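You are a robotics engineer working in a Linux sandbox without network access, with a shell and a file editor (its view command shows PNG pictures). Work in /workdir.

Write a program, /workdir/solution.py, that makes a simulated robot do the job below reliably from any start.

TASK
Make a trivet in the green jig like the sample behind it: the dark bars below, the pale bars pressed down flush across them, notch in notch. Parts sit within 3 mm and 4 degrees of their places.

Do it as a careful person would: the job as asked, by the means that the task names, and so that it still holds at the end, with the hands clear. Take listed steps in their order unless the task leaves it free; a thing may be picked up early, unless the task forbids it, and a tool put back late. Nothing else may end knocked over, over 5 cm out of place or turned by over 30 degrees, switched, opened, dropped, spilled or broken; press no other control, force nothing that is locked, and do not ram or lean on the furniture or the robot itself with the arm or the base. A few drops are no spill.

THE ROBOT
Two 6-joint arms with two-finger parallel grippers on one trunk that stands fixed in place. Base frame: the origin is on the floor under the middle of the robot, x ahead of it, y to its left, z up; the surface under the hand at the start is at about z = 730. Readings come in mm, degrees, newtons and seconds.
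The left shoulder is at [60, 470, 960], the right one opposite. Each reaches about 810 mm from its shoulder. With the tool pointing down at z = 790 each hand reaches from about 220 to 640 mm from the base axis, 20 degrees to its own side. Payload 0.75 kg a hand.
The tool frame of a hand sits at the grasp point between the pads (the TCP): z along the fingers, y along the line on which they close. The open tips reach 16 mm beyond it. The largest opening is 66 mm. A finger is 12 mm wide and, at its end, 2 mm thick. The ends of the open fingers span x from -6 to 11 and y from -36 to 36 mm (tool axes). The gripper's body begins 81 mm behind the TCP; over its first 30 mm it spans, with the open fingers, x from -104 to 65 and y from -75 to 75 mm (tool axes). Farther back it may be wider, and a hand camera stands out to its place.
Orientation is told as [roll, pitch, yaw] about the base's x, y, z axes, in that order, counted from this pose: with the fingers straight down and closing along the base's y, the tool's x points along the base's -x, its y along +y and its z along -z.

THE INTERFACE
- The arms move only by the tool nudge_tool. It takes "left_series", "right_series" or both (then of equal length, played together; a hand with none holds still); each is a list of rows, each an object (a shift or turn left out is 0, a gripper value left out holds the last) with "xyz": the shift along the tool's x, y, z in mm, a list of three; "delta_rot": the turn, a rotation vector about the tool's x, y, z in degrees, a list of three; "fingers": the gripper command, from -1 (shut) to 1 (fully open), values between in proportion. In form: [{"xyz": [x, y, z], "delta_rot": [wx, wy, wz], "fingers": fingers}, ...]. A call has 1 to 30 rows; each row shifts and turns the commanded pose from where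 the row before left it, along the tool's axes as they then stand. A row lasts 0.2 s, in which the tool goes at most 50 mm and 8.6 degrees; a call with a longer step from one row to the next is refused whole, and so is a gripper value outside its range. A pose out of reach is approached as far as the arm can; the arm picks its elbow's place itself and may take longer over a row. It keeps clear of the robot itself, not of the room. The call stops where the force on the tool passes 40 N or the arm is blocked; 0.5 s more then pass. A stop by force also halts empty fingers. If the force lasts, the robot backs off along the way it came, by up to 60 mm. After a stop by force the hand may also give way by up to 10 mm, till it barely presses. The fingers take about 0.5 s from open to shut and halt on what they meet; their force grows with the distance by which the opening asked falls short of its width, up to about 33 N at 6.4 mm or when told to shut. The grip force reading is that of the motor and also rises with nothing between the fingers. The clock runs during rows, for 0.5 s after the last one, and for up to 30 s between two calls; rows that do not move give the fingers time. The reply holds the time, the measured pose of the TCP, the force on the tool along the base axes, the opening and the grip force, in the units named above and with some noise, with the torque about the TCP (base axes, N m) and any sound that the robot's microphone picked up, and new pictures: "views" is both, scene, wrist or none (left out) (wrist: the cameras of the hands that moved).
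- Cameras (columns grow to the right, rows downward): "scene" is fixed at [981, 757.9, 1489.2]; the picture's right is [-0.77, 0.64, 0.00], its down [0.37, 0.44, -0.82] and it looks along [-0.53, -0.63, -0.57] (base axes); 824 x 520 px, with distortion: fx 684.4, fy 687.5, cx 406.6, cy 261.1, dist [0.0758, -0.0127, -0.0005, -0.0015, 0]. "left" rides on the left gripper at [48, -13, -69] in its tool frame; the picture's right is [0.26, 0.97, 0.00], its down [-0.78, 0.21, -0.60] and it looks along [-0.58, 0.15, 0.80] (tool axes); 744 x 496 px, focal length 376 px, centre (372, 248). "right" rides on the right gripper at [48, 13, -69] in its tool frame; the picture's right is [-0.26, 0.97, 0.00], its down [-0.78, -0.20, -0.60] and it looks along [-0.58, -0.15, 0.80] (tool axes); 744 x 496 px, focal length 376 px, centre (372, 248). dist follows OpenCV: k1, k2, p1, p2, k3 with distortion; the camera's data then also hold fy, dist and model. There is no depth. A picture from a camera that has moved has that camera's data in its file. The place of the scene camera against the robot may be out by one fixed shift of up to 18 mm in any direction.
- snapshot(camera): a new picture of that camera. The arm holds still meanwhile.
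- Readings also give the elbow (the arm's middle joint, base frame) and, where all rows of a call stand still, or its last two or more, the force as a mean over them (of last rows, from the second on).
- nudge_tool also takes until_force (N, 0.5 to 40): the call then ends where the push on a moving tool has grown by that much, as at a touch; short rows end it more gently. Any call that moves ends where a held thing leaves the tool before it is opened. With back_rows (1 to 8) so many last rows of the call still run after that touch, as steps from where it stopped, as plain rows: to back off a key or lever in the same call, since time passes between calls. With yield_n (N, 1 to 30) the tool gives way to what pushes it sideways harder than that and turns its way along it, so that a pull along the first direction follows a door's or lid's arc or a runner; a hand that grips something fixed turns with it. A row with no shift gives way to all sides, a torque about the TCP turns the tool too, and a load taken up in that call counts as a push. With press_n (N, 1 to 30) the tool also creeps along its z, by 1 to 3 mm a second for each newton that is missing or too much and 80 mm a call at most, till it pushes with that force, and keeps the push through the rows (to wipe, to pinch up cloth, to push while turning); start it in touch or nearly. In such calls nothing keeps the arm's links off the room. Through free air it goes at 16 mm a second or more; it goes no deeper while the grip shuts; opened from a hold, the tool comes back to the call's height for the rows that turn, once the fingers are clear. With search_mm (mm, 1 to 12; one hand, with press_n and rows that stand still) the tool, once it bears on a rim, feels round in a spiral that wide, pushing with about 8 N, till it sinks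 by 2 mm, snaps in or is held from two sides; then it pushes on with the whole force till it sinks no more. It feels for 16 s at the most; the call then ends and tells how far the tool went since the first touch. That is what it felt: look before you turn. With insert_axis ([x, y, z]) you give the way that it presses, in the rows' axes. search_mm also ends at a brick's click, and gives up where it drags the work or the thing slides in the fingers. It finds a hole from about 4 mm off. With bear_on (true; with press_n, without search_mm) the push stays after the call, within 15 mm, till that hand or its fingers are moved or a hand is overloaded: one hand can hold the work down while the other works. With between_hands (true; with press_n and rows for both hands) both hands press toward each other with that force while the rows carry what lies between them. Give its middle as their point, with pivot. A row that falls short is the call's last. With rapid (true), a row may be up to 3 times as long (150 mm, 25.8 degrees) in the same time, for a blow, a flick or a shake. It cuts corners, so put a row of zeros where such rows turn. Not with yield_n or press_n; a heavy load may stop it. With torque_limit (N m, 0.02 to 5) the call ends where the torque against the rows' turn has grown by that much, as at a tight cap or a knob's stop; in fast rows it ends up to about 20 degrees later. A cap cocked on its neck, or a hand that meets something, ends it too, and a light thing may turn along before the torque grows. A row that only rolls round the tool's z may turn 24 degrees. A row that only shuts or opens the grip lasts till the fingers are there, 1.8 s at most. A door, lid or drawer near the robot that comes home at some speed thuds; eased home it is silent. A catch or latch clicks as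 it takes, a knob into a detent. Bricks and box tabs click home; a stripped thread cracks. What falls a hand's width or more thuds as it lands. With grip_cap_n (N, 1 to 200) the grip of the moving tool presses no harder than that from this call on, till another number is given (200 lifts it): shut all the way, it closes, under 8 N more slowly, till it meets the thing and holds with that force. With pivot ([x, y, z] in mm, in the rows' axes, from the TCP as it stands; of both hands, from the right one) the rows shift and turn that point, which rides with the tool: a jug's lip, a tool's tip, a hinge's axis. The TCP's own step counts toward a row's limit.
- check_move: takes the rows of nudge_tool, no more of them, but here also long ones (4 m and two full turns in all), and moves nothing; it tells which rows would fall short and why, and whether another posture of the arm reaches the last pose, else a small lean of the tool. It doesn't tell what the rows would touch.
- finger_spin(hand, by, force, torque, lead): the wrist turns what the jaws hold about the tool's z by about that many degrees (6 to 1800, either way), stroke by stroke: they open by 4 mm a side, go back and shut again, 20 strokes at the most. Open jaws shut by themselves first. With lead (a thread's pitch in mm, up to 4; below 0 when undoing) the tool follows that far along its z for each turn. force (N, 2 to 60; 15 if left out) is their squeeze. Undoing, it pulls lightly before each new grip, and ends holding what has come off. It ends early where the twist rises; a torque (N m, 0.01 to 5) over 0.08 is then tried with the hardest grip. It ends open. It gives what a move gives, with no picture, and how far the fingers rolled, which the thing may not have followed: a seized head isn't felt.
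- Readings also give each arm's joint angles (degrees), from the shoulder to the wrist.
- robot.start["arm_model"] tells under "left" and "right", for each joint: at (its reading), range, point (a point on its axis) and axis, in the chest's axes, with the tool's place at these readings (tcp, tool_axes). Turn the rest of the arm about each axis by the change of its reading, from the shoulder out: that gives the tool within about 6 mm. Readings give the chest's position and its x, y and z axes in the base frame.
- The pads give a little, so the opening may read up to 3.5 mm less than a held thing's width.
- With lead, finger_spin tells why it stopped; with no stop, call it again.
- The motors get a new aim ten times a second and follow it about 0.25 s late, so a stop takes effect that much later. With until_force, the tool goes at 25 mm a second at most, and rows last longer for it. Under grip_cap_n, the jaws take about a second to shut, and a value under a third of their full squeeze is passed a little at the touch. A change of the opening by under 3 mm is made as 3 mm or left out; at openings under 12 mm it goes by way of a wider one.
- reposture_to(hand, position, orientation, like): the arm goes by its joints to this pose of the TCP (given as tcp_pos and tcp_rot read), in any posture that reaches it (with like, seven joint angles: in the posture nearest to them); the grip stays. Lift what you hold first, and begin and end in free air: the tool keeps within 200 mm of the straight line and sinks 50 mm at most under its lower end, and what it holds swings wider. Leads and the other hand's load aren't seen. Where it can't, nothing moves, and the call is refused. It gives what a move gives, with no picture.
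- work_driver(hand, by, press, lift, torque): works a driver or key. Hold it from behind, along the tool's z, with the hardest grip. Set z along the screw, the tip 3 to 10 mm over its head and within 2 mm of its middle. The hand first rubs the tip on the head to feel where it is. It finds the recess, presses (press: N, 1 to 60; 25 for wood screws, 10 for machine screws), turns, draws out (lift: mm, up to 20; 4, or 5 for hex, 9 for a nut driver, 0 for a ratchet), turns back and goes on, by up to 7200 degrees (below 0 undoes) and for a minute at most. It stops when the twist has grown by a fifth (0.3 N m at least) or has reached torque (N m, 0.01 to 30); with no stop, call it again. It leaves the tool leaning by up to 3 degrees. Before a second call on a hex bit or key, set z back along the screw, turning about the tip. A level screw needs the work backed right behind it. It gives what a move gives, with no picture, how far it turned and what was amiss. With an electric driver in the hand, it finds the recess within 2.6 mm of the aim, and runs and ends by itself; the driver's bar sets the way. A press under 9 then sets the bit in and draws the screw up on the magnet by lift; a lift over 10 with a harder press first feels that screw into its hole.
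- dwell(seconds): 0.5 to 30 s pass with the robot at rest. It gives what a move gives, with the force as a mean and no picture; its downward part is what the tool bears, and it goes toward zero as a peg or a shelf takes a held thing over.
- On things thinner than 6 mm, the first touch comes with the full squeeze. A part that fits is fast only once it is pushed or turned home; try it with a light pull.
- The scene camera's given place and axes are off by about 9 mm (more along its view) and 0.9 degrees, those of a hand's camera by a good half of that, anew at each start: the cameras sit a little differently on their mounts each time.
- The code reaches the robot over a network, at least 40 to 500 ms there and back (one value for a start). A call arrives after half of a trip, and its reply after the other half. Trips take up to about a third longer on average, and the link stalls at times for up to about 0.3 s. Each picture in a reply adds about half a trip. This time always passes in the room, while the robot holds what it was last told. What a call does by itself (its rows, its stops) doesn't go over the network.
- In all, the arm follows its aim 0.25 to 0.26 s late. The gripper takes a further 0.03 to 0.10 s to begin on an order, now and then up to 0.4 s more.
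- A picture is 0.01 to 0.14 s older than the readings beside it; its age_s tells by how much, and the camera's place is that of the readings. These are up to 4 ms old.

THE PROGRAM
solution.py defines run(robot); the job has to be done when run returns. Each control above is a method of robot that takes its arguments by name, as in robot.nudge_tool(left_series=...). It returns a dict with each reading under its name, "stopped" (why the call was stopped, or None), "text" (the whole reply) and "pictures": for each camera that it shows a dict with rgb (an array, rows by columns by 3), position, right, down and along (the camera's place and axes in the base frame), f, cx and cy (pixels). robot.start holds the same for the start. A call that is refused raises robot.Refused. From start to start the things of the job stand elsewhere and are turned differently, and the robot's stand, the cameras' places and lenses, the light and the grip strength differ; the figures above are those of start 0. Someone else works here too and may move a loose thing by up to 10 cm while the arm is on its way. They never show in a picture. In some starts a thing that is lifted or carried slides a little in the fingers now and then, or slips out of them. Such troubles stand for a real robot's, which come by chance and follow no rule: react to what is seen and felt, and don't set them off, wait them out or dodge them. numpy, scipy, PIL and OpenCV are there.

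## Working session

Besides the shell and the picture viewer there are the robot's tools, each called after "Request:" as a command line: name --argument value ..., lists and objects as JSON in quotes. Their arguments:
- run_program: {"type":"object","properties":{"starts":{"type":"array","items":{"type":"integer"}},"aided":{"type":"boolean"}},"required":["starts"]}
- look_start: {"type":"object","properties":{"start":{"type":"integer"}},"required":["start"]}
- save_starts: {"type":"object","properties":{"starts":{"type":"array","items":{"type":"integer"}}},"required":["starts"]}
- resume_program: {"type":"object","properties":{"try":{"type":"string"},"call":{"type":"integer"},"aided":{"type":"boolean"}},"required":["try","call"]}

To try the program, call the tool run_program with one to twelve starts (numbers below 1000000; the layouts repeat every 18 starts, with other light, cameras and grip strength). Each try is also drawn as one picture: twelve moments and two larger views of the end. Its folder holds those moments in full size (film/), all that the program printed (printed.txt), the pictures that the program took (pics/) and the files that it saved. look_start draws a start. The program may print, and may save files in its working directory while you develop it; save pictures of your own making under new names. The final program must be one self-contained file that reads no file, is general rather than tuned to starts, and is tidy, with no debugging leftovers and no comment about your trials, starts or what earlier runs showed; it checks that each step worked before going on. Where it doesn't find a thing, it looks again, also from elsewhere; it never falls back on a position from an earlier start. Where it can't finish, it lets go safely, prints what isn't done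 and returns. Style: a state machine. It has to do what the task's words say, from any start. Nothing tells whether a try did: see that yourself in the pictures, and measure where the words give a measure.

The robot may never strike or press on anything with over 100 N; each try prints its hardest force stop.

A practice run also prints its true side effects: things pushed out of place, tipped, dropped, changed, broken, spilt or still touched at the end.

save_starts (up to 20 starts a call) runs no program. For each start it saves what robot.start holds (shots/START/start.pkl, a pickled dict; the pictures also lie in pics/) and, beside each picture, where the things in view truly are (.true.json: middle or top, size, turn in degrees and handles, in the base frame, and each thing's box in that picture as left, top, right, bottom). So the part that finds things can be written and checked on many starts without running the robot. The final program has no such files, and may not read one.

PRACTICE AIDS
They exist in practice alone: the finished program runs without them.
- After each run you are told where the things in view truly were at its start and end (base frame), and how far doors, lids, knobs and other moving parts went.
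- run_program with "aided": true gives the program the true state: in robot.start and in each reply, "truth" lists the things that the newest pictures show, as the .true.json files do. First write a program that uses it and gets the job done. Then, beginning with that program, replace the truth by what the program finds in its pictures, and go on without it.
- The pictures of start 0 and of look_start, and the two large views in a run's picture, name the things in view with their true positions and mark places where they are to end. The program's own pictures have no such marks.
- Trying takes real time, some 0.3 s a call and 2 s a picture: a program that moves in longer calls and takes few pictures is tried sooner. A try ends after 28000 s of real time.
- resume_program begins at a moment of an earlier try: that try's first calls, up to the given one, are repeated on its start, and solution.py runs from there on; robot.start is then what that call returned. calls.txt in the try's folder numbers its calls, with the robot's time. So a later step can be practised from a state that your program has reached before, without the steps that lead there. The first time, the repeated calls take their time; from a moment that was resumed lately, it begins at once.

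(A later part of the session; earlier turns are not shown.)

View /workdir/pics/m.png

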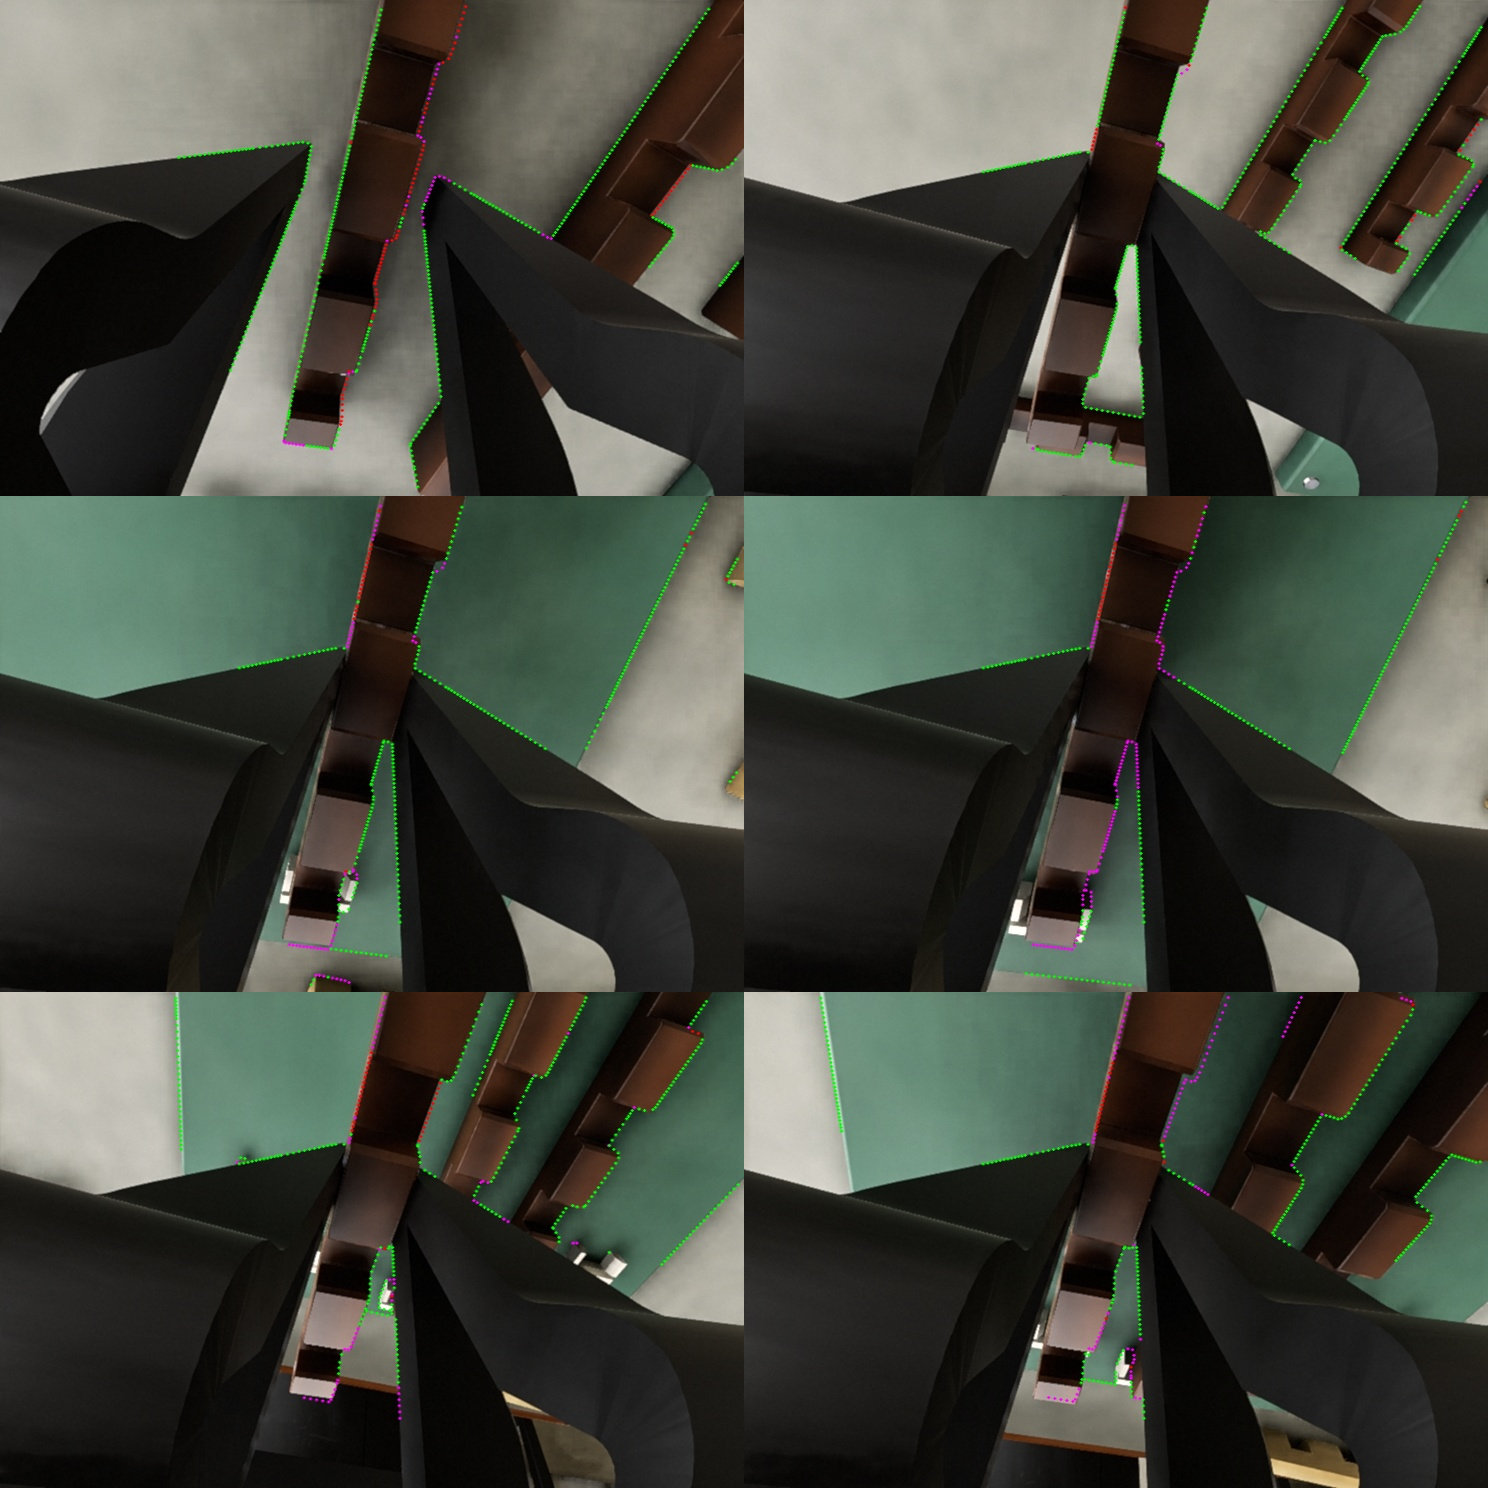

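```bash
cd /workdir; ls; ls src dev runs; wc -l src/*; cat src/a_head.py src/b_shapes.py
```

```text
dev
pics
runs
shots
solution.py
src
start0
dev:
ba0.py
ba1.py
ba2.py
ba3.pkl
ba3b.pkl
base0.py
base1.py
bev0.py
cams3.pkl
dbg.py
err0.py
err1.py
err3.pkl
fit0.py
kin0.py
lib.py
mk
mont.py
mount.pkl
p1.py
p2.py
probe_base.py
py
t1.py
t2.py
vis0.py

runs:
002_start0
003_start3
004_start8
005_start8

src:
a_head.py
b_shapes.py
c_pictures.py
d_belief.py
e_arm.py
f_world.py
g_search.py
h_plans.py
   82 src/a_head.py
   82 src/b_shapes.py
  160 src/c_pictures.py
   78 src/d_belief.py
  242 src/e_arm.py
  100 src/f_world.py
  140 src/g_search.py
   40 src/h_plans.py
  924 total
"""Builds the cross-lap trivet in the green jig.

Lengths are in mm and angles in radians. Poses are 4 x 4 matrices in the base frame.
"""
import itertools

import cv2
import numpy as np
from scipy.spatial import ConvexHull
from scipy.spatial.transform import Rotation

DEG = np.pi / 180
SIDES = ("left", "right")
TABLE, GREEN, WHITE, DARK, PALE, BLACK = range(6)
HIDDEN = -1

TABLE_Z = 730.0
PLATE_HALF = np.array([127.7, 111.8])
PLATE_HEIGHT = 12.0
HOLDER_HEIGHT = 8.2
PITCH = 38.0
BAR_WIDTH, BAR_HEIGHT = 14.0, 18.0
NOTCH_WIDTH, NOTCH_CHAMFER = 15.0, 1.5
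LANE_LENGTHS = (124.0, 190.0, 218.0, 190.0, 124.0)
FINGERTIP = np.array([3.7, 0.0, 16.0])
FULL_OPENING = 66.0


# ---------------------------------------------------------------- poses

def turn(vector):
    return cv2.Rodrigues(np.asarray(vector, float))[0]


def turn_vector(rotation):
    return Rotation.from_matrix(rotation).as_rotvec()


def pose(rotation=np.eye(3), place=(0, 0, 0)):
    result = np.eye(4)
    result[:3, :3], result[:3, 3] = rotation, place
    return result


def flat_pose(x, y, z, yaw=0.0):
    return pose(turn([0, 0, yaw]), (x, y, z))


def inverse(frame):
    return pose(frame[:3, :3].T, -frame[:3, :3].T @ frame[:3, 3])


def carry(frame, points):
    return np.asarray(points) @ frame[:3, :3].T + frame[:3, 3]


def nudged(frame, twist):
    """The frame shifted by twist[:3] and turned about its own origin by twist[3:]."""
    return pose(turn(twist[3:]) @ frame[:3, :3], frame[:3, 3] + twist[:3])


def raised(frame, height):
    return pose(frame[:3, :3], frame[:3, 3] + [0, 0, height])


def twist_between(start, end):
    return np.r_[end[:3, 3] - start[:3, 3], turn_vector(end[:3, :3] @ start[:3, :3].T)]


def lever(arm):
    """Matrix that moves the reference point of a twist by `arm`."""
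    x, y, z = arm
    result = np.eye(6)
    result[:3, 3:] = [[0, z, -y], [-z, 0, x], [y, -x, 0]]
    return result


def spread(shift, angle):
    """Six standard deviations from those of the shift (mm) and of the turn (degrees)."""
    return np.r_[np.ones(3) * shift, np.ones(3) * angle * DEG]


# ---------------------------------------------------------------- shapes

class Solid:
    """A union of convex pieces of one material, with points sampled along their edges."""

    def __init__(self, material, pieces):
        self.material = material
        self.pieces = []
        samples = []
        for corners in map(np.array, pieces):
            planes = np.unique(ConvexHull(corners).equations.round(5) + 0.0, axis=0)
            self.pieces.append((corners, planes))
            touching = np.abs(corners @ planes[:, :3].T + planes[:, 3]) < 0.01
            for i, j in itertools.combinations(range(len(corners)), 2):
                faces = planes[touching[i] & touching[j], :3]
                if len(faces) < 2 or material == HIDDEN:
                    continue
                edge = corners[j] - corners[i]
                length = np.linalg.norm(edge)
                count = max(1, int(length))
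                rank = np.arange(count)
                points = corners[i] + np.outer((rank + 0.5) / count, edge)
                shared = np.tile(np.r_[edge / length, faces[0], faces[-1]], (count, 1))
                samples.append(np.c_[points, shared, rank - count // 2])
        samples = np.vstack(samples) if samples else np.zeros((0, 13))
        self.points, self.tangents, self.face_a, self.face_b, rank = np.hsplit(samples, [3, 6, 9, 12])
        self.rank = rank[:, 0]


def block(xs, ys, zs):
    return list(itertools.product(xs, ys, zs))


def plate_solid():
    rim = ((0, -PLATE_HEIGHT), (0, -0.8), (0.8, 0))
    return Solid(GREEN, [[(sx * (PLATE_HALF[0] - inset), sy * (PLATE_HALF[1] - inset), z)
                          for sx in (-1, 1) for sy in (-1, 1) for inset, z in rim]])


def holders_solid():
    def wall(thickness):
        return (0, 0), (thickness, 0), (thickness, HOLDER_HEIGHT), (2, HOLDER_HEIGHT), (0, HOLDER_HEIGHT - 3)

    pieces = []
    for (lane, length), sx in itertools.product(enumerate(LANE_LENGTHS), (-1, 1)):
        y, end = (lane - 2) * PITCH, length / 2 + 0.4
        pieces.append([(sx * (end + u), y + v, z) for u, z in wall(5.2) for v in (-11.5, 11.5)])
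        pieces += [[(sx * x, y + sy * (7.3 + u), z) for u, z in wall(4.2) for x in (end - 8, end)]
                   for sy in (-1, 1)]
    return Solid(WHITE, pieces)


def notch_places(length):
    count = 3 if length < 150 else 5
    return (np.arange(count) - count // 2) * PITCH


def bar_solid(material, length):
    """A bar along x, about its middle, with the notches toward +z."""
    faces, top, cut = (-BAR_WIDTH / 2, BAR_WIDTH / 2), BAR_HEIGHT / 2, NOTCH_CHAMFER
    notches = notch_places(length)
    pieces = [block((-length / 2, length / 2), faces, (-top, 0))]
    for a, b in zip(np.r_[-length / 2, notches + NOTCH_WIDTH / 2], np.r_[notches - NOTCH_WIDTH / 2, length / 2]):
        profile = [(a, 0), (b, 0)]
        profile += [(a, top)] if a == -length / 2 else [(a, top - cut), (a + cut, top)]
        profile += [(b, top)] if b == length / 2 else [(b, top - cut), (b - cut, top)]
        pieces.append([(x, y, z) for x, z in profile for y in faces])
    return Solid(material, pieces)


FINGER = np.array(block((-1.2, 8.7), (0, 1.8), [16]) + block((-21.8, 20.3), (5.7, 27.4), [-42]))
KNUCKLE = np.array([(x, y, z) for x, z in ((16, -33), (29, -42), (33, -60), (-26, -60), (-19, -36))
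                    for y in (3, 32)])
FINGER_SOLIDS = {sign: (Solid(BLACK, [FINGER * [1, sign, 1]]), Solid(HIDDEN, [KNUCKLE * [1, sign, 1]]))
                 for sign in (-1, 1)}
SAMPLE_SOLID = Solid(HIDDEN, [[(130 * np.cos(a), 130 * np.sin(a), z)
                               for a in np.arange(12) * np.pi / 6 for z in (0, BAR_HEIGHT)]])
PALM_SOLID = Solid(HIDDEN, [block((-55, 65), (-80, 80), (-150, -78)), block((-110, -40), (-35, 35), (-160, -78)),
                            block((-45, 45), (-45, 45), (-240, -78))])
LINK_SOLID = Solid(HIDDEN, [block((-45, 45), (-45, 45), (-45, 350))])
```

```bash
cd /workdir; cat src/c_pictures.py src/d_belief.py
```

```text
# ---------------------------------------------------------------- pictures

class View:
    """One picture. Image points are kept as x / z and y / z in the camera's frame."""

    def __init__(self, camera, picture):
        self.camera = camera
        self.rgb = picture["rgb"].astype(np.float32)
        self.size = np.array(self.rgb.shape[1::-1])
        self.focal = picture["f"]
        self.scale = np.array([picture["f"], picture.get("fy", picture["f"])])
        self.centre = np.array([picture["cx"], picture["cy"]]) - 0.5
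        self.distortion = picture.get("dist")

    def pixels(self, spots):
        if self.distortion is not None:
            k1, k2, p1, p2, k3 = self.distortion
            x, y = spots[..., 0], spots[..., 1]
            r2 = np.minimum(x * x + y * y, 2.0)
            gain = 1 + r2 * (k1 + r2 * (k2 + r2 * k3))
            spots = np.stack([x * gain + 2 * p1 * x * y + p2 * (r2 + 2 * x * x),
                              y * gain + p1 * (r2 + 2 * y * y) + 2 * p2 * x * y], -1)
        return spots * self.scale + self.centre

    def shows(self, spots, margin=5):
        pixels = self.pixels(spots)
        return ((pixels > margin) & (pixels < self.size - 1 - margin)).all(-1)

    def colours(self, spots):
        pixels = self.pixels(spots).astype(np.float32)
        return cv2.remap(self.rgb, pixels[..., 0], pixels[..., 1], cv2.INTER_LINEAR,
                         borderMode=cv2.BORDER_REPLICATE)


def told_pose(picture):
    axes = np.array([picture["right"], picture["down"], picture["along"]]).T
    return pose(Rotation.from_matrix(axes).as_matrix(), picture["position"])


def above(value, level, softness):
    return 0.5 + 0.5 * np.tanh((value - level) / (2 * softness))


def likeness(colours):
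    """How much each colour looks like each of the materials, from 0 to 1."""
    r, g, b = np.moveaxis(colours + 8, -1, 0)
    red, yellow, light = np.log(r / g), np.log(g / b), g - 8
    green = above(g - r, 13, 2)
    brown = above(red, 0.15, 0.035) * above(red - yellow, -0.1, 0.04) * above(-light, -120, 15)
    pale = above((r + g) / 2 - b, 23, 2.5) * above(yellow - red, 0.04, 0.03) * (1 - green)
    grey = (1 - green) * (1 - brown) * (1 - pale)
    dark = np.maximum(brown, 0.7 * above(-light, -25, 5) * (1 - green))
    black = above(-light, -70, 8) * (1 - brown) * above(red, -0.25, 0.04)
    return np.stack([grey * above(light, 45, 8), green, grey * above(light, 90, 15), dark, pale, black], -1)


def cast_rays(spots, things):
    """Material, depth and index of the nearest of `things` (solid, pose in the camera) at each spot."""
    rays = np.c_[spots, np.ones(len(spots))]
    depth, index = np.full(len(spots), 1e9), np.full(len(spots), -1)
    for number, (solid, frame) in enumerate(things):
        for corners, planes in solid.pieces:
            corners = carry(frame, corners)
            if corners[:, 2].max() < 1:
                continue
            near = np.arange(len(spots))
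            if corners[:, 2].min() > 1:
                outline = corners[:, :2] / corners[:, 2:]
                (x0, y0), (x1, y1) = outline.min(0), outline.max(0)
                near = near[(rays[:, 0] > x0) & (rays[:, 0] < x1) & (rays[:, 1] > y0) & (rays[:, 1] < y1)]
                if not len(near):
                    continue
            normals = planes[:, :3] @ frame[:3, :3].T
            slope = normals @ rays[near].T + 1e-12
            crossing = (normals @ frame[:3, 3] - planes[:, 3])[:, None] / slope
            enter = np.where(slope < 0, crossing, -1e9).max(0)
            leave = np.where(slope > 0, crossing, 1e9).min(0)
            hit = (enter < leave) & (enter > 0) & (enter < depth[near])
            depth[near[hit]], index[near[hit]] = enter[hit], number
    materials = np.array([solid.material for solid, _ in things] + [TABLE])
    return materials[index], depth, index


class Outline:
    """The points where the chosen things should show an edge against another material."""

    ALIKE = ((TABLE, WHITE), (DARK, BLACK), (WHITE, PALE))

    def __init__(self, view, things, chosen, spacing=5.0):
        found = np.vstack([self.rim(view, things[number], number, spacing) for number in chosen])
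        points, normals, owner = found[:, :3], found[:, 3:5], found[:, 5].astype(int)
        inner = np.array([solid.material for solid, _ in things])[owner]
        steps = np.array([-2.5, -0.2, 0.2, 2.5])[:, None, None] / view.focal
        probes = points[:, :2] / points[:, 2:] + steps * normals
        material, depth, index = (a.reshape(4, -1) for a in cast_rays(probes.reshape(-1, 2), things))
        outer = material[2]
        keep = ((index[1] == owner) & (material[0] == inner) & (outer != inner) & (material[3] == outer)
                & (outer != HIDDEN) & (depth[2] > 0.99 * points[:, 2] - 0.5))
        for a, b in self.ALIKE:
            keep &= ~((inner == a) & (outer == b) | (inner == b) & (outer == a))
        self.view = view
        self.points, self.normals, self.owner = points[keep], normals[keep], owner[keep]
        self.inner, self.outer = inner[keep], outer[keep]

    @staticmethod
    def rim(view, thing, number, spacing):
        solid, frame = thing
        eye = inverse(frame)[:3, 3] - solid.points
        facing_a, facing_b = (eye * solid.face_a).sum(1), (eye * solid.face_b).sum(1)
        points = carry(frame, solid.points)
        on_rim = (facing_a * facing_b < 0) & (points[:, 2] > 15)
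        points = points[on_rim]
        spots = points[:, :2] / points[:, 2:]

        def in_picture(directions):
            directions = directions[on_rim] @ frame[:3, :3].T
            return (directions[:, :2] - spots * directions[:, 2:]) / points[:, 2:]

        along = in_picture(solid.tangents)
        stretch = np.linalg.norm(along, axis=1) + 1e-9
        normals = along[:, ::-1] * [-1, 1] / stretch[:, None]
        normals *= np.sign((normals * in_picture(solid.face_a + solid.face_b)).sum(1))[:, None]
        stride = np.clip(np.round(spacing / (stretch * view.focal)), 1, 30)
        keep = view.shows(spots) & (solid.rank[on_rim] % stride == 0)
        return np.c_[points, normals, np.full(len(points), number)][keep]

    def sensitivity(self, camera):
        """Pixels that each point moves along its normal per twist about the camera, in base axes."""
        depth = self.points[:, 2:]
        slope = np.c_[self.normals, -(self.normals * self.points[:, :2]).sum(1, keepdims=True) / depth]
        slope = slope / depth * self.view.focal @ camera[:3, :3].T
        return np.c_[slope, np.cross(self.points @ camera[:3, :3].T, slope)]

    def seek(self, reach):
        """Offset in pixels and quality of the best matching edge within `reach` of each point."""
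        count = len(self.points)
        if not count:
            return np.zeros(0), np.zeros(0)
        reach = (np.ones(count) * reach)[:, None]
        widest = int(np.ceil(reach.max()))
        steps = np.arange(-widest - 4.0, widest + 5.0)
        normals = self.normals[:, None] / self.view.focal
        line = (self.points[:, :2] / self.points[:, 2:])[:, None] + steps[:, None] * normals
        sideways = normals[..., ::-1] * [1, -1]
        colours = sum(self.view.colours(line + k * sideways) for k in (-1, 0, 1)) / 3
        rows, like = np.arange(count), likeness(colours)
        inside, outside = like[rows, :, self.inner], like[rows, :, self.outer]
        finger = self.inner == BLACK
        outside[finger] = above(colours[finger, :, 1], 70, 8)
        fitting = (inside[:, 1:-7] + inside[:, 2:-6]) * (outside[:, 6:-2] + outside[:, 7:-1]) / 4
        contrast = np.linalg.norm(colours[:, 4:-2] - colours[:, 2:-4], axis=2)
        before, here, after = contrast[:, :-2], contrast[:, 1:-1], contrast[:, 2:]
        steps = steps[4:-4]
        quality = fitting * (here >= before) * (here >= after) * here / (here + 25) * (np.abs(steps) <= reach)
        best = (quality * np.exp(-0.5 * (steps / (reach + 1)) ** 2)).argmax(1)
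        before, here, after, quality = (a[rows, best] for a in (before, here, after, quality))
        fraction = np.clip(0.5 * (before - after) / np.minimum(before - 2 * here + after, -1e-6), -0.5, 0.5)
        return steps[best] + fraction, np.where(quality > 0.15, quality, 0.0)


# ---------------------------------------------------------------- what is believed

class Belief:
    """One Gaussian over the errors of all uncertain quantities."""

    def __init__(self):
        self.quantities = []
        self.covariance = np.zeros((0, 0))

    def add(self, quantity, deviations):
        first = len(self.covariance)
        quantity.slot = slice(first, first + len(deviations))
        self.quantities.append(quantity)
        self.covariance = np.pad(self.covariance, (0, len(deviations)))
        self.loosen(quantity, deviations)
        return quantity

    def loosen(self, quantity, deviations, keep=1.0):
        """Keeps that share of the quantity's present error and adds fresh uncertainty."""
        self.covariance[quantity.slot] *= keep
        self.covariance[:, quantity.slot] *= keep
        self.covariance[quantity.slot, quantity.slot] += np.diag(np.square(deviations))

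    def deviations(self, quantity):
        return np.sqrt(np.abs(np.diag(self.covariance)[quantity.slot]))

    def correct(self, change):
        for quantity in self.quantities:
            quantity.correct(change[quantity.slot])

    def saved(self):
        return self.covariance.copy(), [quantity.value.copy() for quantity in self.quantities]

    def restore(self, saved):
        self.covariance = saved[0].copy()
        for quantity, value in zip(self.quantities, saved[1]):
            quantity.value = value.copy()


class Numbers:
    def __init__(self, count):
        self.value = np.zeros(count)

    def correct(self, change):
        self.value = self.value + change


class Body:
    """An uncertain pose, in the base frame or in the tool frame of the arm that carries it."""

    def __init__(self, value, solids=(), arm=None):
        self.value, self.solids, self.arm = value, solids, arm
        self.known = False

    def correct(self, change):
        self.value = nudged(self.value, change)

    @property
    def pose(self):
        return self.arm.tool @ self.value if self.arm else self.value

    def motion(self, point, size):
        """Its twist about `point` per error of the believed quantities."""
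        result = self.arm.motion(point, size) if self.arm else np.zeros((6, size))
        axes = self.arm.tool[:3, :3] if self.arm else np.eye(3)
        result[:, self.slot] += lever(point - self.pose[:3, 3]) @ np.kron(np.eye(2), axes)
        return result


class Bar(Body):
    def __init__(self, material, length):
        super().__init__(np.eye(4), (bar_solid(material, length),))
        self.material, self.length = material, length
        self.ends = np.array([[-length / 2, 0, 0], [length / 2, 0, 0]])
        self.lane = None
        self.name = "%s %d mm bar" % ("dark" if material == DARK else "pale", length)
```

```bash
cd /workdir; cat src/e_arm.py src/f_world.py
```

```text
# ---------------------------------------------------------------- arms

class Chain:
    """The kinematics of one arm, as its readings count."""

    JOINTS = [0, 1, 3, 4, 5, 6]

    def __init__(self, start, side):
        model, chest = start["arm_model"][side], np.array(start["chest position"]).round()
        self.home = np.array(model["at"])[self.JOINTS] * DEG
        self.limits = np.array(model["range"])[self.JOINTS] * DEG
        self.points = np.array(model["point"])[self.JOINTS] + chest
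        axes = np.array(model["axis"])[self.JOINTS]
        self.axes = axes / np.linalg.norm(axes, axis=1)[:, None]
        self.tool = pose(Rotation.from_matrix(np.array(model["tool_axes"]).T).as_matrix(), model["tcp"] + chest)
        self.shoulder = self.points[1]

    def solve(self, joints):
        """The tool's pose, the Jacobian at the TCP and a point on each joint's axis."""
        rotation, shift, axes, points = np.eye(3), np.zeros(3), [], []
        for axis, point, angle in zip(self.axes, self.points, joints - self.home):
            axes.append(rotation @ axis)
            points.append(rotation @ point + shift)
            rotation = rotation @ turn(axis * angle)
            shift = points[-1] - rotation @ point
        tool, axes, points = pose(rotation, shift) @ self.tool, np.array(axes), np.array(points)
        return tool, np.vstack([np.cross(axes, tool[:3, 3] - points).T, axes.T]), points

    def forward(self, joints):
        return self.solve(joints)[0]

    def guess(self, tool):
        """Joint angles near those of the elbow-up posture for this pose; None beyond the arm's length."""
        upper, fore = (np.linalg.norm(self.points[b] - self.points[a]) for a, b in ((1, 2), (2, 4)))

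        def angles(wrist):
            x, y, z = wrist - self.shoulder
            span = np.linalg.norm([x, y, z])
            bend = np.arccos(np.clip((span ** 2 - upper ** 2 - fore ** 2) / (2 * upper * fore), -1, 1))
            return np.array([np.arctan2(y, x) * self.axes[0, 2], np.arccos(z / span) - bend / 2, bend])

        wrist = tool[:3, 3] - np.linalg.norm(self.tool[:3, 3] - self.points[4]) * tool[:3, 2]
        if np.linalg.norm(wrist - self.shoulder) > upper + fore - 1:
            return None
        joints = np.r_[self.home[:3] + angles(wrist) - angles(self.points[4]), 0, np.pi / 2, 0]
        joints[4] = np.pi - joints[1] - joints[2]
        level = self.forward(joints)
        x, y, _ = level[:3, :3].T @ tool[:3, 0]
        joints[5] = np.arctan2(y, x) * np.sign(self.axes[5] @ self.tool[:3, 2])
        return joints

    def backward(self, tool, joints=None):
        """Joint angles for this pose, or None."""
        joints = self.guess(tool) if joints is None else joints
        for _ in range(0 if joints is None else 25):
            now, jacobian, _ = self.solve(joints)
            step = np.linalg.lstsq(jacobian, twist_between(now, tool), rcond=None)[0]
            largest = np.abs(step).max()
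            joints = joints + step / max(1.0, largest / 0.3)
            if largest < 1e-5:
                joints[5] = (joints[5] + np.pi) % (2 * np.pi) - np.pi
                return joints
        return None

    def slack(self, joints):
        """The least angle left to a joint's end, a stretched elbow or a straight wrist."""
        if joints is None:
            return -np.inf
        return min((joints - self.limits[:, 0]).min(), (self.limits[:, 1] - joints).min(),
                   (joints[2] - 20 * DEG) / 2, joints[4] - 12 * DEG)


class Stopped(Exception):
    """A move ended early."""


class Arm:
    """One arm: where its tool truly is, and moves that allow for its soft, sticking joints."""

    WOBBLE = spread(0.7, 0.15)
    LAG = np.array([[-0.15, -1.6, -0.45, -0.25, -0.45, -0.3], [0.15, 0.5, 0.45, 0.25, 0.05, 0.3]]) * DEG
    STIFFNESS = np.array([80, 80, 80, 10, 10, 10]) * 1000.0

    def __init__(self, world, side):
        start, belief = world.robot.start, world.belief
        self.world, self.side = world, side
        self.chain = Chain(start, side)
        self.offsets = belief.add(Numbers(6), np.array([1, 1, 1, 3, 3, 3]) * DEG)
        self.sag = belief.add(Numbers(6), np.array([0, 0.5, 0.7, 0.7, 0.7, 0]) * DEG)
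        self.wobble = belief.add(Numbers(6), self.WOBBLE)
        self.joints = self.chain.home
        self.read(start)
        mount = inverse(self.chain.forward(self.joints)) @ told_pose(start["pictures"][side])
        self.camera = belief.add(Body(mount, arm=self), spread(4.5, 0.4))
        self.aim = self.joints.copy()
        self.lag = self.LAG.copy()

    def read(self, reply):
        before = self.joints
        told = pose(Rotation.from_euler("xyz", reply[self.side + "_tcp_rot"], degrees=True).as_matrix()
                    @ np.diag([-1.0, 1.0, -1.0]), reply[self.side + "_tcp_pos"])
        coarse = np.array(reply[self.side + "_joint angles"])[Chain.JOINTS] * DEG
        tool, jacobian, _ = self.chain.solve(coarse)
        noise = spread(0.12, 0.07)
        system = np.vstack([jacobian / noise[:, None], np.eye(6) / (0.035 * DEG)])
        step = np.linalg.lstsq(system, np.r_[twist_between(tool, told) / noise, np.zeros(6)], rcond=None)[0]
        self.joints = coarse + np.clip(step, -0.1 * DEG, 0.1 * DEG)
        self.opening = reply[self.side + "_grip_width"]
        self.force = np.array(reply.get(self.side + "_mean force", reply[self.side + "_contact_force"]))
        keep = 0.97 * np.exp(-np.linalg.norm(self.joints - before) / (30 * DEG))
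        self.wobble.value = self.wobble.value * keep
        self.world.belief.loosen(self.wobble, self.WOBBLE * np.sqrt(1 - keep ** 2), keep)

    # Where the tool is.

    def load(self, joints):
        """Each joint's lever to the hand's weight, as a share of half a metre."""
        tool, jacobian, _ = self.chain.solve(joints)
        return -(lever(-110 * tool[:3, 2]) @ jacobian)[2] / 500

    def bent(self, joints):
        return self.offsets.value + self.sag.value * self.load(joints)

    def tool_at(self, joints):
        tool = self.chain.forward(joints + self.bent(joints))
        return nudged(raised(tool, self.world.stand.value[0]), self.wobble.value)

    @property
    def tool(self):
        return self.tool_at(self.joints)

    def joints_for(self, tool):
        """The readings at which the tool truly has this pose, or None."""
        joints = self.chain.backward(raised(nudged(tool, -self.wobble.value), -self.world.stand.value[0]))
        return None if joints is None else joints - self.bent(joints - self.offsets.value)

    def slack(self, tool):
        return self.chain.slack(self.joints_for(tool))

    def motion(self, point, size):
        """The tool's twist about `point` per error of the believed quantities."""
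        tool, jacobian, _ = self.chain.solve(self.joints + self.offsets.value)
        result = np.zeros((6, size))
        result[:, self.offsets.slot] = jacobian
        result[:, self.sag.slot] = jacobian * self.load(self.joints)
        result[:, self.wobble.slot] = np.eye(6)
        result[2, self.world.stand.slot] = 1
        return lever(point - tool[:3, 3]) @ result

    def fingers(self, part):
        return [(FINGER_SOLIDS[sign][part], self.tool @ pose(place=(0, sign * self.opening / 2, 0)))
                for sign in (-1, 1)]

    def bulk(self):
        """Rough shapes of the palm and the links, which hide things from other cameras."""
        points = self.chain.solve(self.joints + self.offsets.value)[2]
        shapes = [(PALM_SOLID, self.tool)]
        for a, b in ((points[1], points[2]), (points[2], points[4])):
            rotation = Rotation.align_vectors([b - a], [[0, 0, 1]])[0].as_matrix()
            shapes.append((LINK_SOLID, pose(rotation, a)))
        return shapes

    # Moves.

    def send(self, path, opening=None, rest=1, **options):
        """Commands the joint angles in `path`, a row each, then `rest` rows that stand still."""
        rows, last = [], self.chain.forward(self.aim)
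        for joints in path:
            tool = self.chain.forward(joints)
            step = inverse(last) @ tool
            rows.append({"xyz": step[:3, 3].tolist(), "delta_rot": (turn_vector(step[:3, :3]) / DEG).tolist()})
            last = tool
        rows += [{"xyz": [0, 0, 0]} for _ in range(rest)]
        if opening is not None:
            rows[0]["fingers"] = float(2 * opening / FULL_OPENING - 1)
        for first in range(0, len(rows), 30):
            reply = self.world.robot.nudge_tool(**{self.side + "_series": rows[first:first + 30]}, **options)
            self.world.read(reply)
            if reply["stopped"] or "out of reach" in reply["text"]:
                self.aim = self.joints.copy()
                raise Stopped(reply["stopped"] or "out of reach")
        if len(path):
            self.aim = path[-1]

    def path_to(self, aim, pace):
        """Rows from the present aim to a new one, in which neither fingers nor load dip below the two."""
        aim = np.clip(aim, self.chain.limits[:, 0] + 0.3 * DEG, self.chain.limits[:, 1] - 0.3 * DEG)
        aim[2] = max(aim[2], 16 * DEG)
        points = np.vstack([FINGERTIP] + [carry(bar.value, bar.ends) for bar in self.world.bars if bar.arm is self])
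        first, last = (carry(self.chain.forward(joints), points) for joints in (self.aim, aim))
        count = int(max(np.linalg.norm(last[0] - first[0]) * 1.2 / pace,
                        np.abs(aim - self.aim).sum() / (7 * DEG), 0.01) + 0.999)
        path = []
        for share in np.arange(1, count + 1) / count:
            joints = self.aim + share * (aim - self.aim)
            tool, jacobian, _ = self.chain.solve(joints)
            dip = (1 - share) * first[:, 2].min() + share * last[:, 2].min() - carry(tool, points)[:, 2].min()
            joints[1] += max(dip, 0) / jacobian[2, 1]
            path.append(joints)
        return path

    def drive(self, joints, still=None, pace=30, learn=True, **options):
        """One move to these readings. Joints marked `still` are left at rest within their friction."""
        still = np.zeros(6, bool) if still is None else still
        forward, start = (joints > self.joints).astype(int), self.joints
        lag = self.lag[forward, range(6)]
        self.send(self.path_to(np.where(still, start + self.lag.mean(0), joints + lag), pace), **options)
        DRIVES.append((self.side,start,joints,still,self.aim,self.joints,learn))
        if learn:
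            miss = np.where(still, 0, self.aim - self.joints - lag)
            slid = np.abs(self.joints - start) > 0.12 * DEG
            self.lag[forward, range(6)] += np.where(slid, 0.7, 0.7) * miss
            self.lag[1 - forward, range(6)] += np.where(slid, 0.4, 0.0) * miss
            half = np.clip(np.diff(self.lag, axis=0), 0.5 * np.diff(self.LAG, axis=0), 3 * DEG) / 2
            self.lag = self.lag.mean(0) + half * [[-1], [1]]

    def move(self, tool, **options):
        joints = self.joints_for(tool)
        if joints is None:
            raise Stopped("out of reach")
        self.drive(joints, **options)

    def hover(self, goal, point, height, turning=True, **options):
        """Brings `point` of the tool to `height` over where it is at `goal`, with the wrist set for the goal.

        The wrist's joints jump rather than creep, so the three big joints do the fine work.
        """
        joints = self.joints_for(goal)
        if joints is None:
            raise Stopped("out of reach")
        still = (np.abs(joints - self.joints) < (0.4 * DEG if turning else np.inf)) & (np.arange(6) >= 3)
        joints[still] = self.joints[still]
        for _ in range(4):
            tool = self.tool_at(joints)
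            jacobian = lever(tool[:3, :3] @ point) @ self.chain.solve(joints)[1]
            joints[:3] += np.linalg.solve(jacobian[:3, :3], carry(raised(goal, height), point) - carry(tool, point))
        self.drive(joints, still | (np.abs(joints - self.joints) < 0.025 * DEG), **options)

    def grip(self, opening, **options):
        self.send([], opening=opening, rest=3, **options)


# ---------------------------------------------------------------- the world as seen

class World:
    """The arms, cameras, jig and bars, kept up to date by matching their outlines to pictures."""

    def __init__(self, robot):
        self.robot = robot
        self.belief = Belief()
        self.stand = self.belief.add(Numbers(1), [5.0])
        self.arms = {side: Arm(self, side) for side in SIDES}
        self.cameras = {side: arm.camera for side, arm in self.arms.items()}
        self.cameras["scene"] = self.belief.add(Body(told_pose(robot.start["pictures"]["scene"])), spread(16, 0.8))
        self.jig = self.belief.add(Body(np.eye(4), (plate_solid(), holders_solid())), np.zeros(6))
        self.sample = self.belief.add(Body(np.eye(4), (SAMPLE_SOLID,)), np.zeros(6))
        self.sample_strength = 0.0
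        self.bars = [self.belief.add(Bar(material, length), np.zeros(6))
                     for material in (DARK, PALE) for length in LANE_LENGTHS]

    def read(self, reply):
        for arm in self.arms.values():
            arm.read(reply)

    def snap(self, camera):
        reply = self.robot.snapshot(camera=camera)
        if "left_tcp_pos" in reply:
            self.read(reply)
        return View(camera, reply["pictures"][camera])

    def put(self, body, frame, deviations, arm=None):
        """Forgets where a body was and takes it to be about at `frame`."""
        body.value, body.arm, body.known = frame, arm, True
        self.belief.loosen(body, deviations, keep=0.0)

    def things(self, camera):
        """Everything known as (solid, pose in the camera), and what carries each of them."""
        listed = [(solid, body.pose, body) for body in [self.jig, self.sample] + self.bars if body.known
                  for solid in body.solids]
        for side, arm in self.arms.items():
            listed += [(solid, frame, arm if side == camera else None) for solid, frame in arm.fingers(0)]
            listed += [(solid, frame, None) for solid, frame in arm.fingers(1) + arm.bulk() * (side != camera)]
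        eye = inverse(self.cameras[camera].pose)
        return [(solid, eye @ frame) for solid, frame, _ in listed], [owner for _, _, owner in listed]

    def outline(self, view, owners=None, materials=None, spacing=5.0):
        """The expected outline of these owners, each point's owner and its pixels per believed error."""
        things, carriers = self.things(view.camera)
        chosen = [number for number, carrier in enumerate(carriers)
                  if carrier is not None and (owners is None or carrier in owners)
                  and (materials is None or things[number][0].material in materials)]
        outline = Outline(view, things, chosen or [0], spacing)
        camera, size = self.cameras[view.camera], len(self.belief.covariance)
        frame = camera.pose
        own, local = camera.motion(frame[:3, 3], size), outline.sensitivity(frame)
        jacobian = np.zeros((len(local), size))
        for number in np.unique(outline.owner):
            rows = outline.owner == number
            jacobian[rows] = local[rows] @ (carriers[number].motion(frame[:3, 3], size) - own)
        return outline, np.array(carriers, object)[outline.owner], jacobian

    def absorb(self, views, owners=None, materials=None, widest=30):
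        """Corrects the belief by these pictures, with an edge search that narrows from pass to pass."""
        prior = self.belief.covariance
        unit = np.eye(len(prior))
        total, doubt, limit = np.zeros(len(prior)), prior, widest
        for _ in range(9):
            parts = []
            for view in views:
                outline, _, jacobian = self.outline(view, owners, materials)
                reach = np.clip(3 * np.sqrt(np.abs((jacobian @ doubt * jacobian).sum(1))), 3, max(limit, 3))
                parts.append((jacobian, reach, *outline.seek(reach)))
            jacobian, reach, offset, quality = (np.concatenate(part) for part in zip(*parts))
            if not quality.any():
                return
            change = np.zeros(len(prior))
            for tightness in 0.75 ** np.arange(6):
                scale = np.maximum(0.6, reach / 3 * tightness)
                weight = quality / (1 + ((offset - jacobian @ change) / scale) ** 2) / (2 * scale) ** 2
                information = jacobian.T @ (jacobian * weight[:, None])
                posterior = np.linalg.solve(unit + prior @ information, prior)
                change = posterior @ (jacobian.T @ (weight * (offset + jacobian @ total))) - total
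            self.belief.correct(change)
            total += change
            if reach.max() <= 3 and np.abs(jacobian @ change).max() < 0.7:
                break
            limit = 0.65 * reach.max()
        self.belief.covariance = (posterior + posterior.T) / 2

    def matches(self, view, body):
        """The points of a body's expected outline, in its own frame, and which of them meet an edge."""
        outline, owners, _ = self.outline(view, [body], spacing=2.5)
        offset, quality = outline.seek(3)
        points = carry(inverse(body.pose) @ self.cameras[view.camera].pose, outline.points)
        mine = owners == body
        return points[mine], ((quality > 0) & (np.abs(offset) < 1.3))[mine]

    def agreement(self, view, body):
        met = self.matches(view, body)[1]
        return met.sum() / (len(met) + 5)
```

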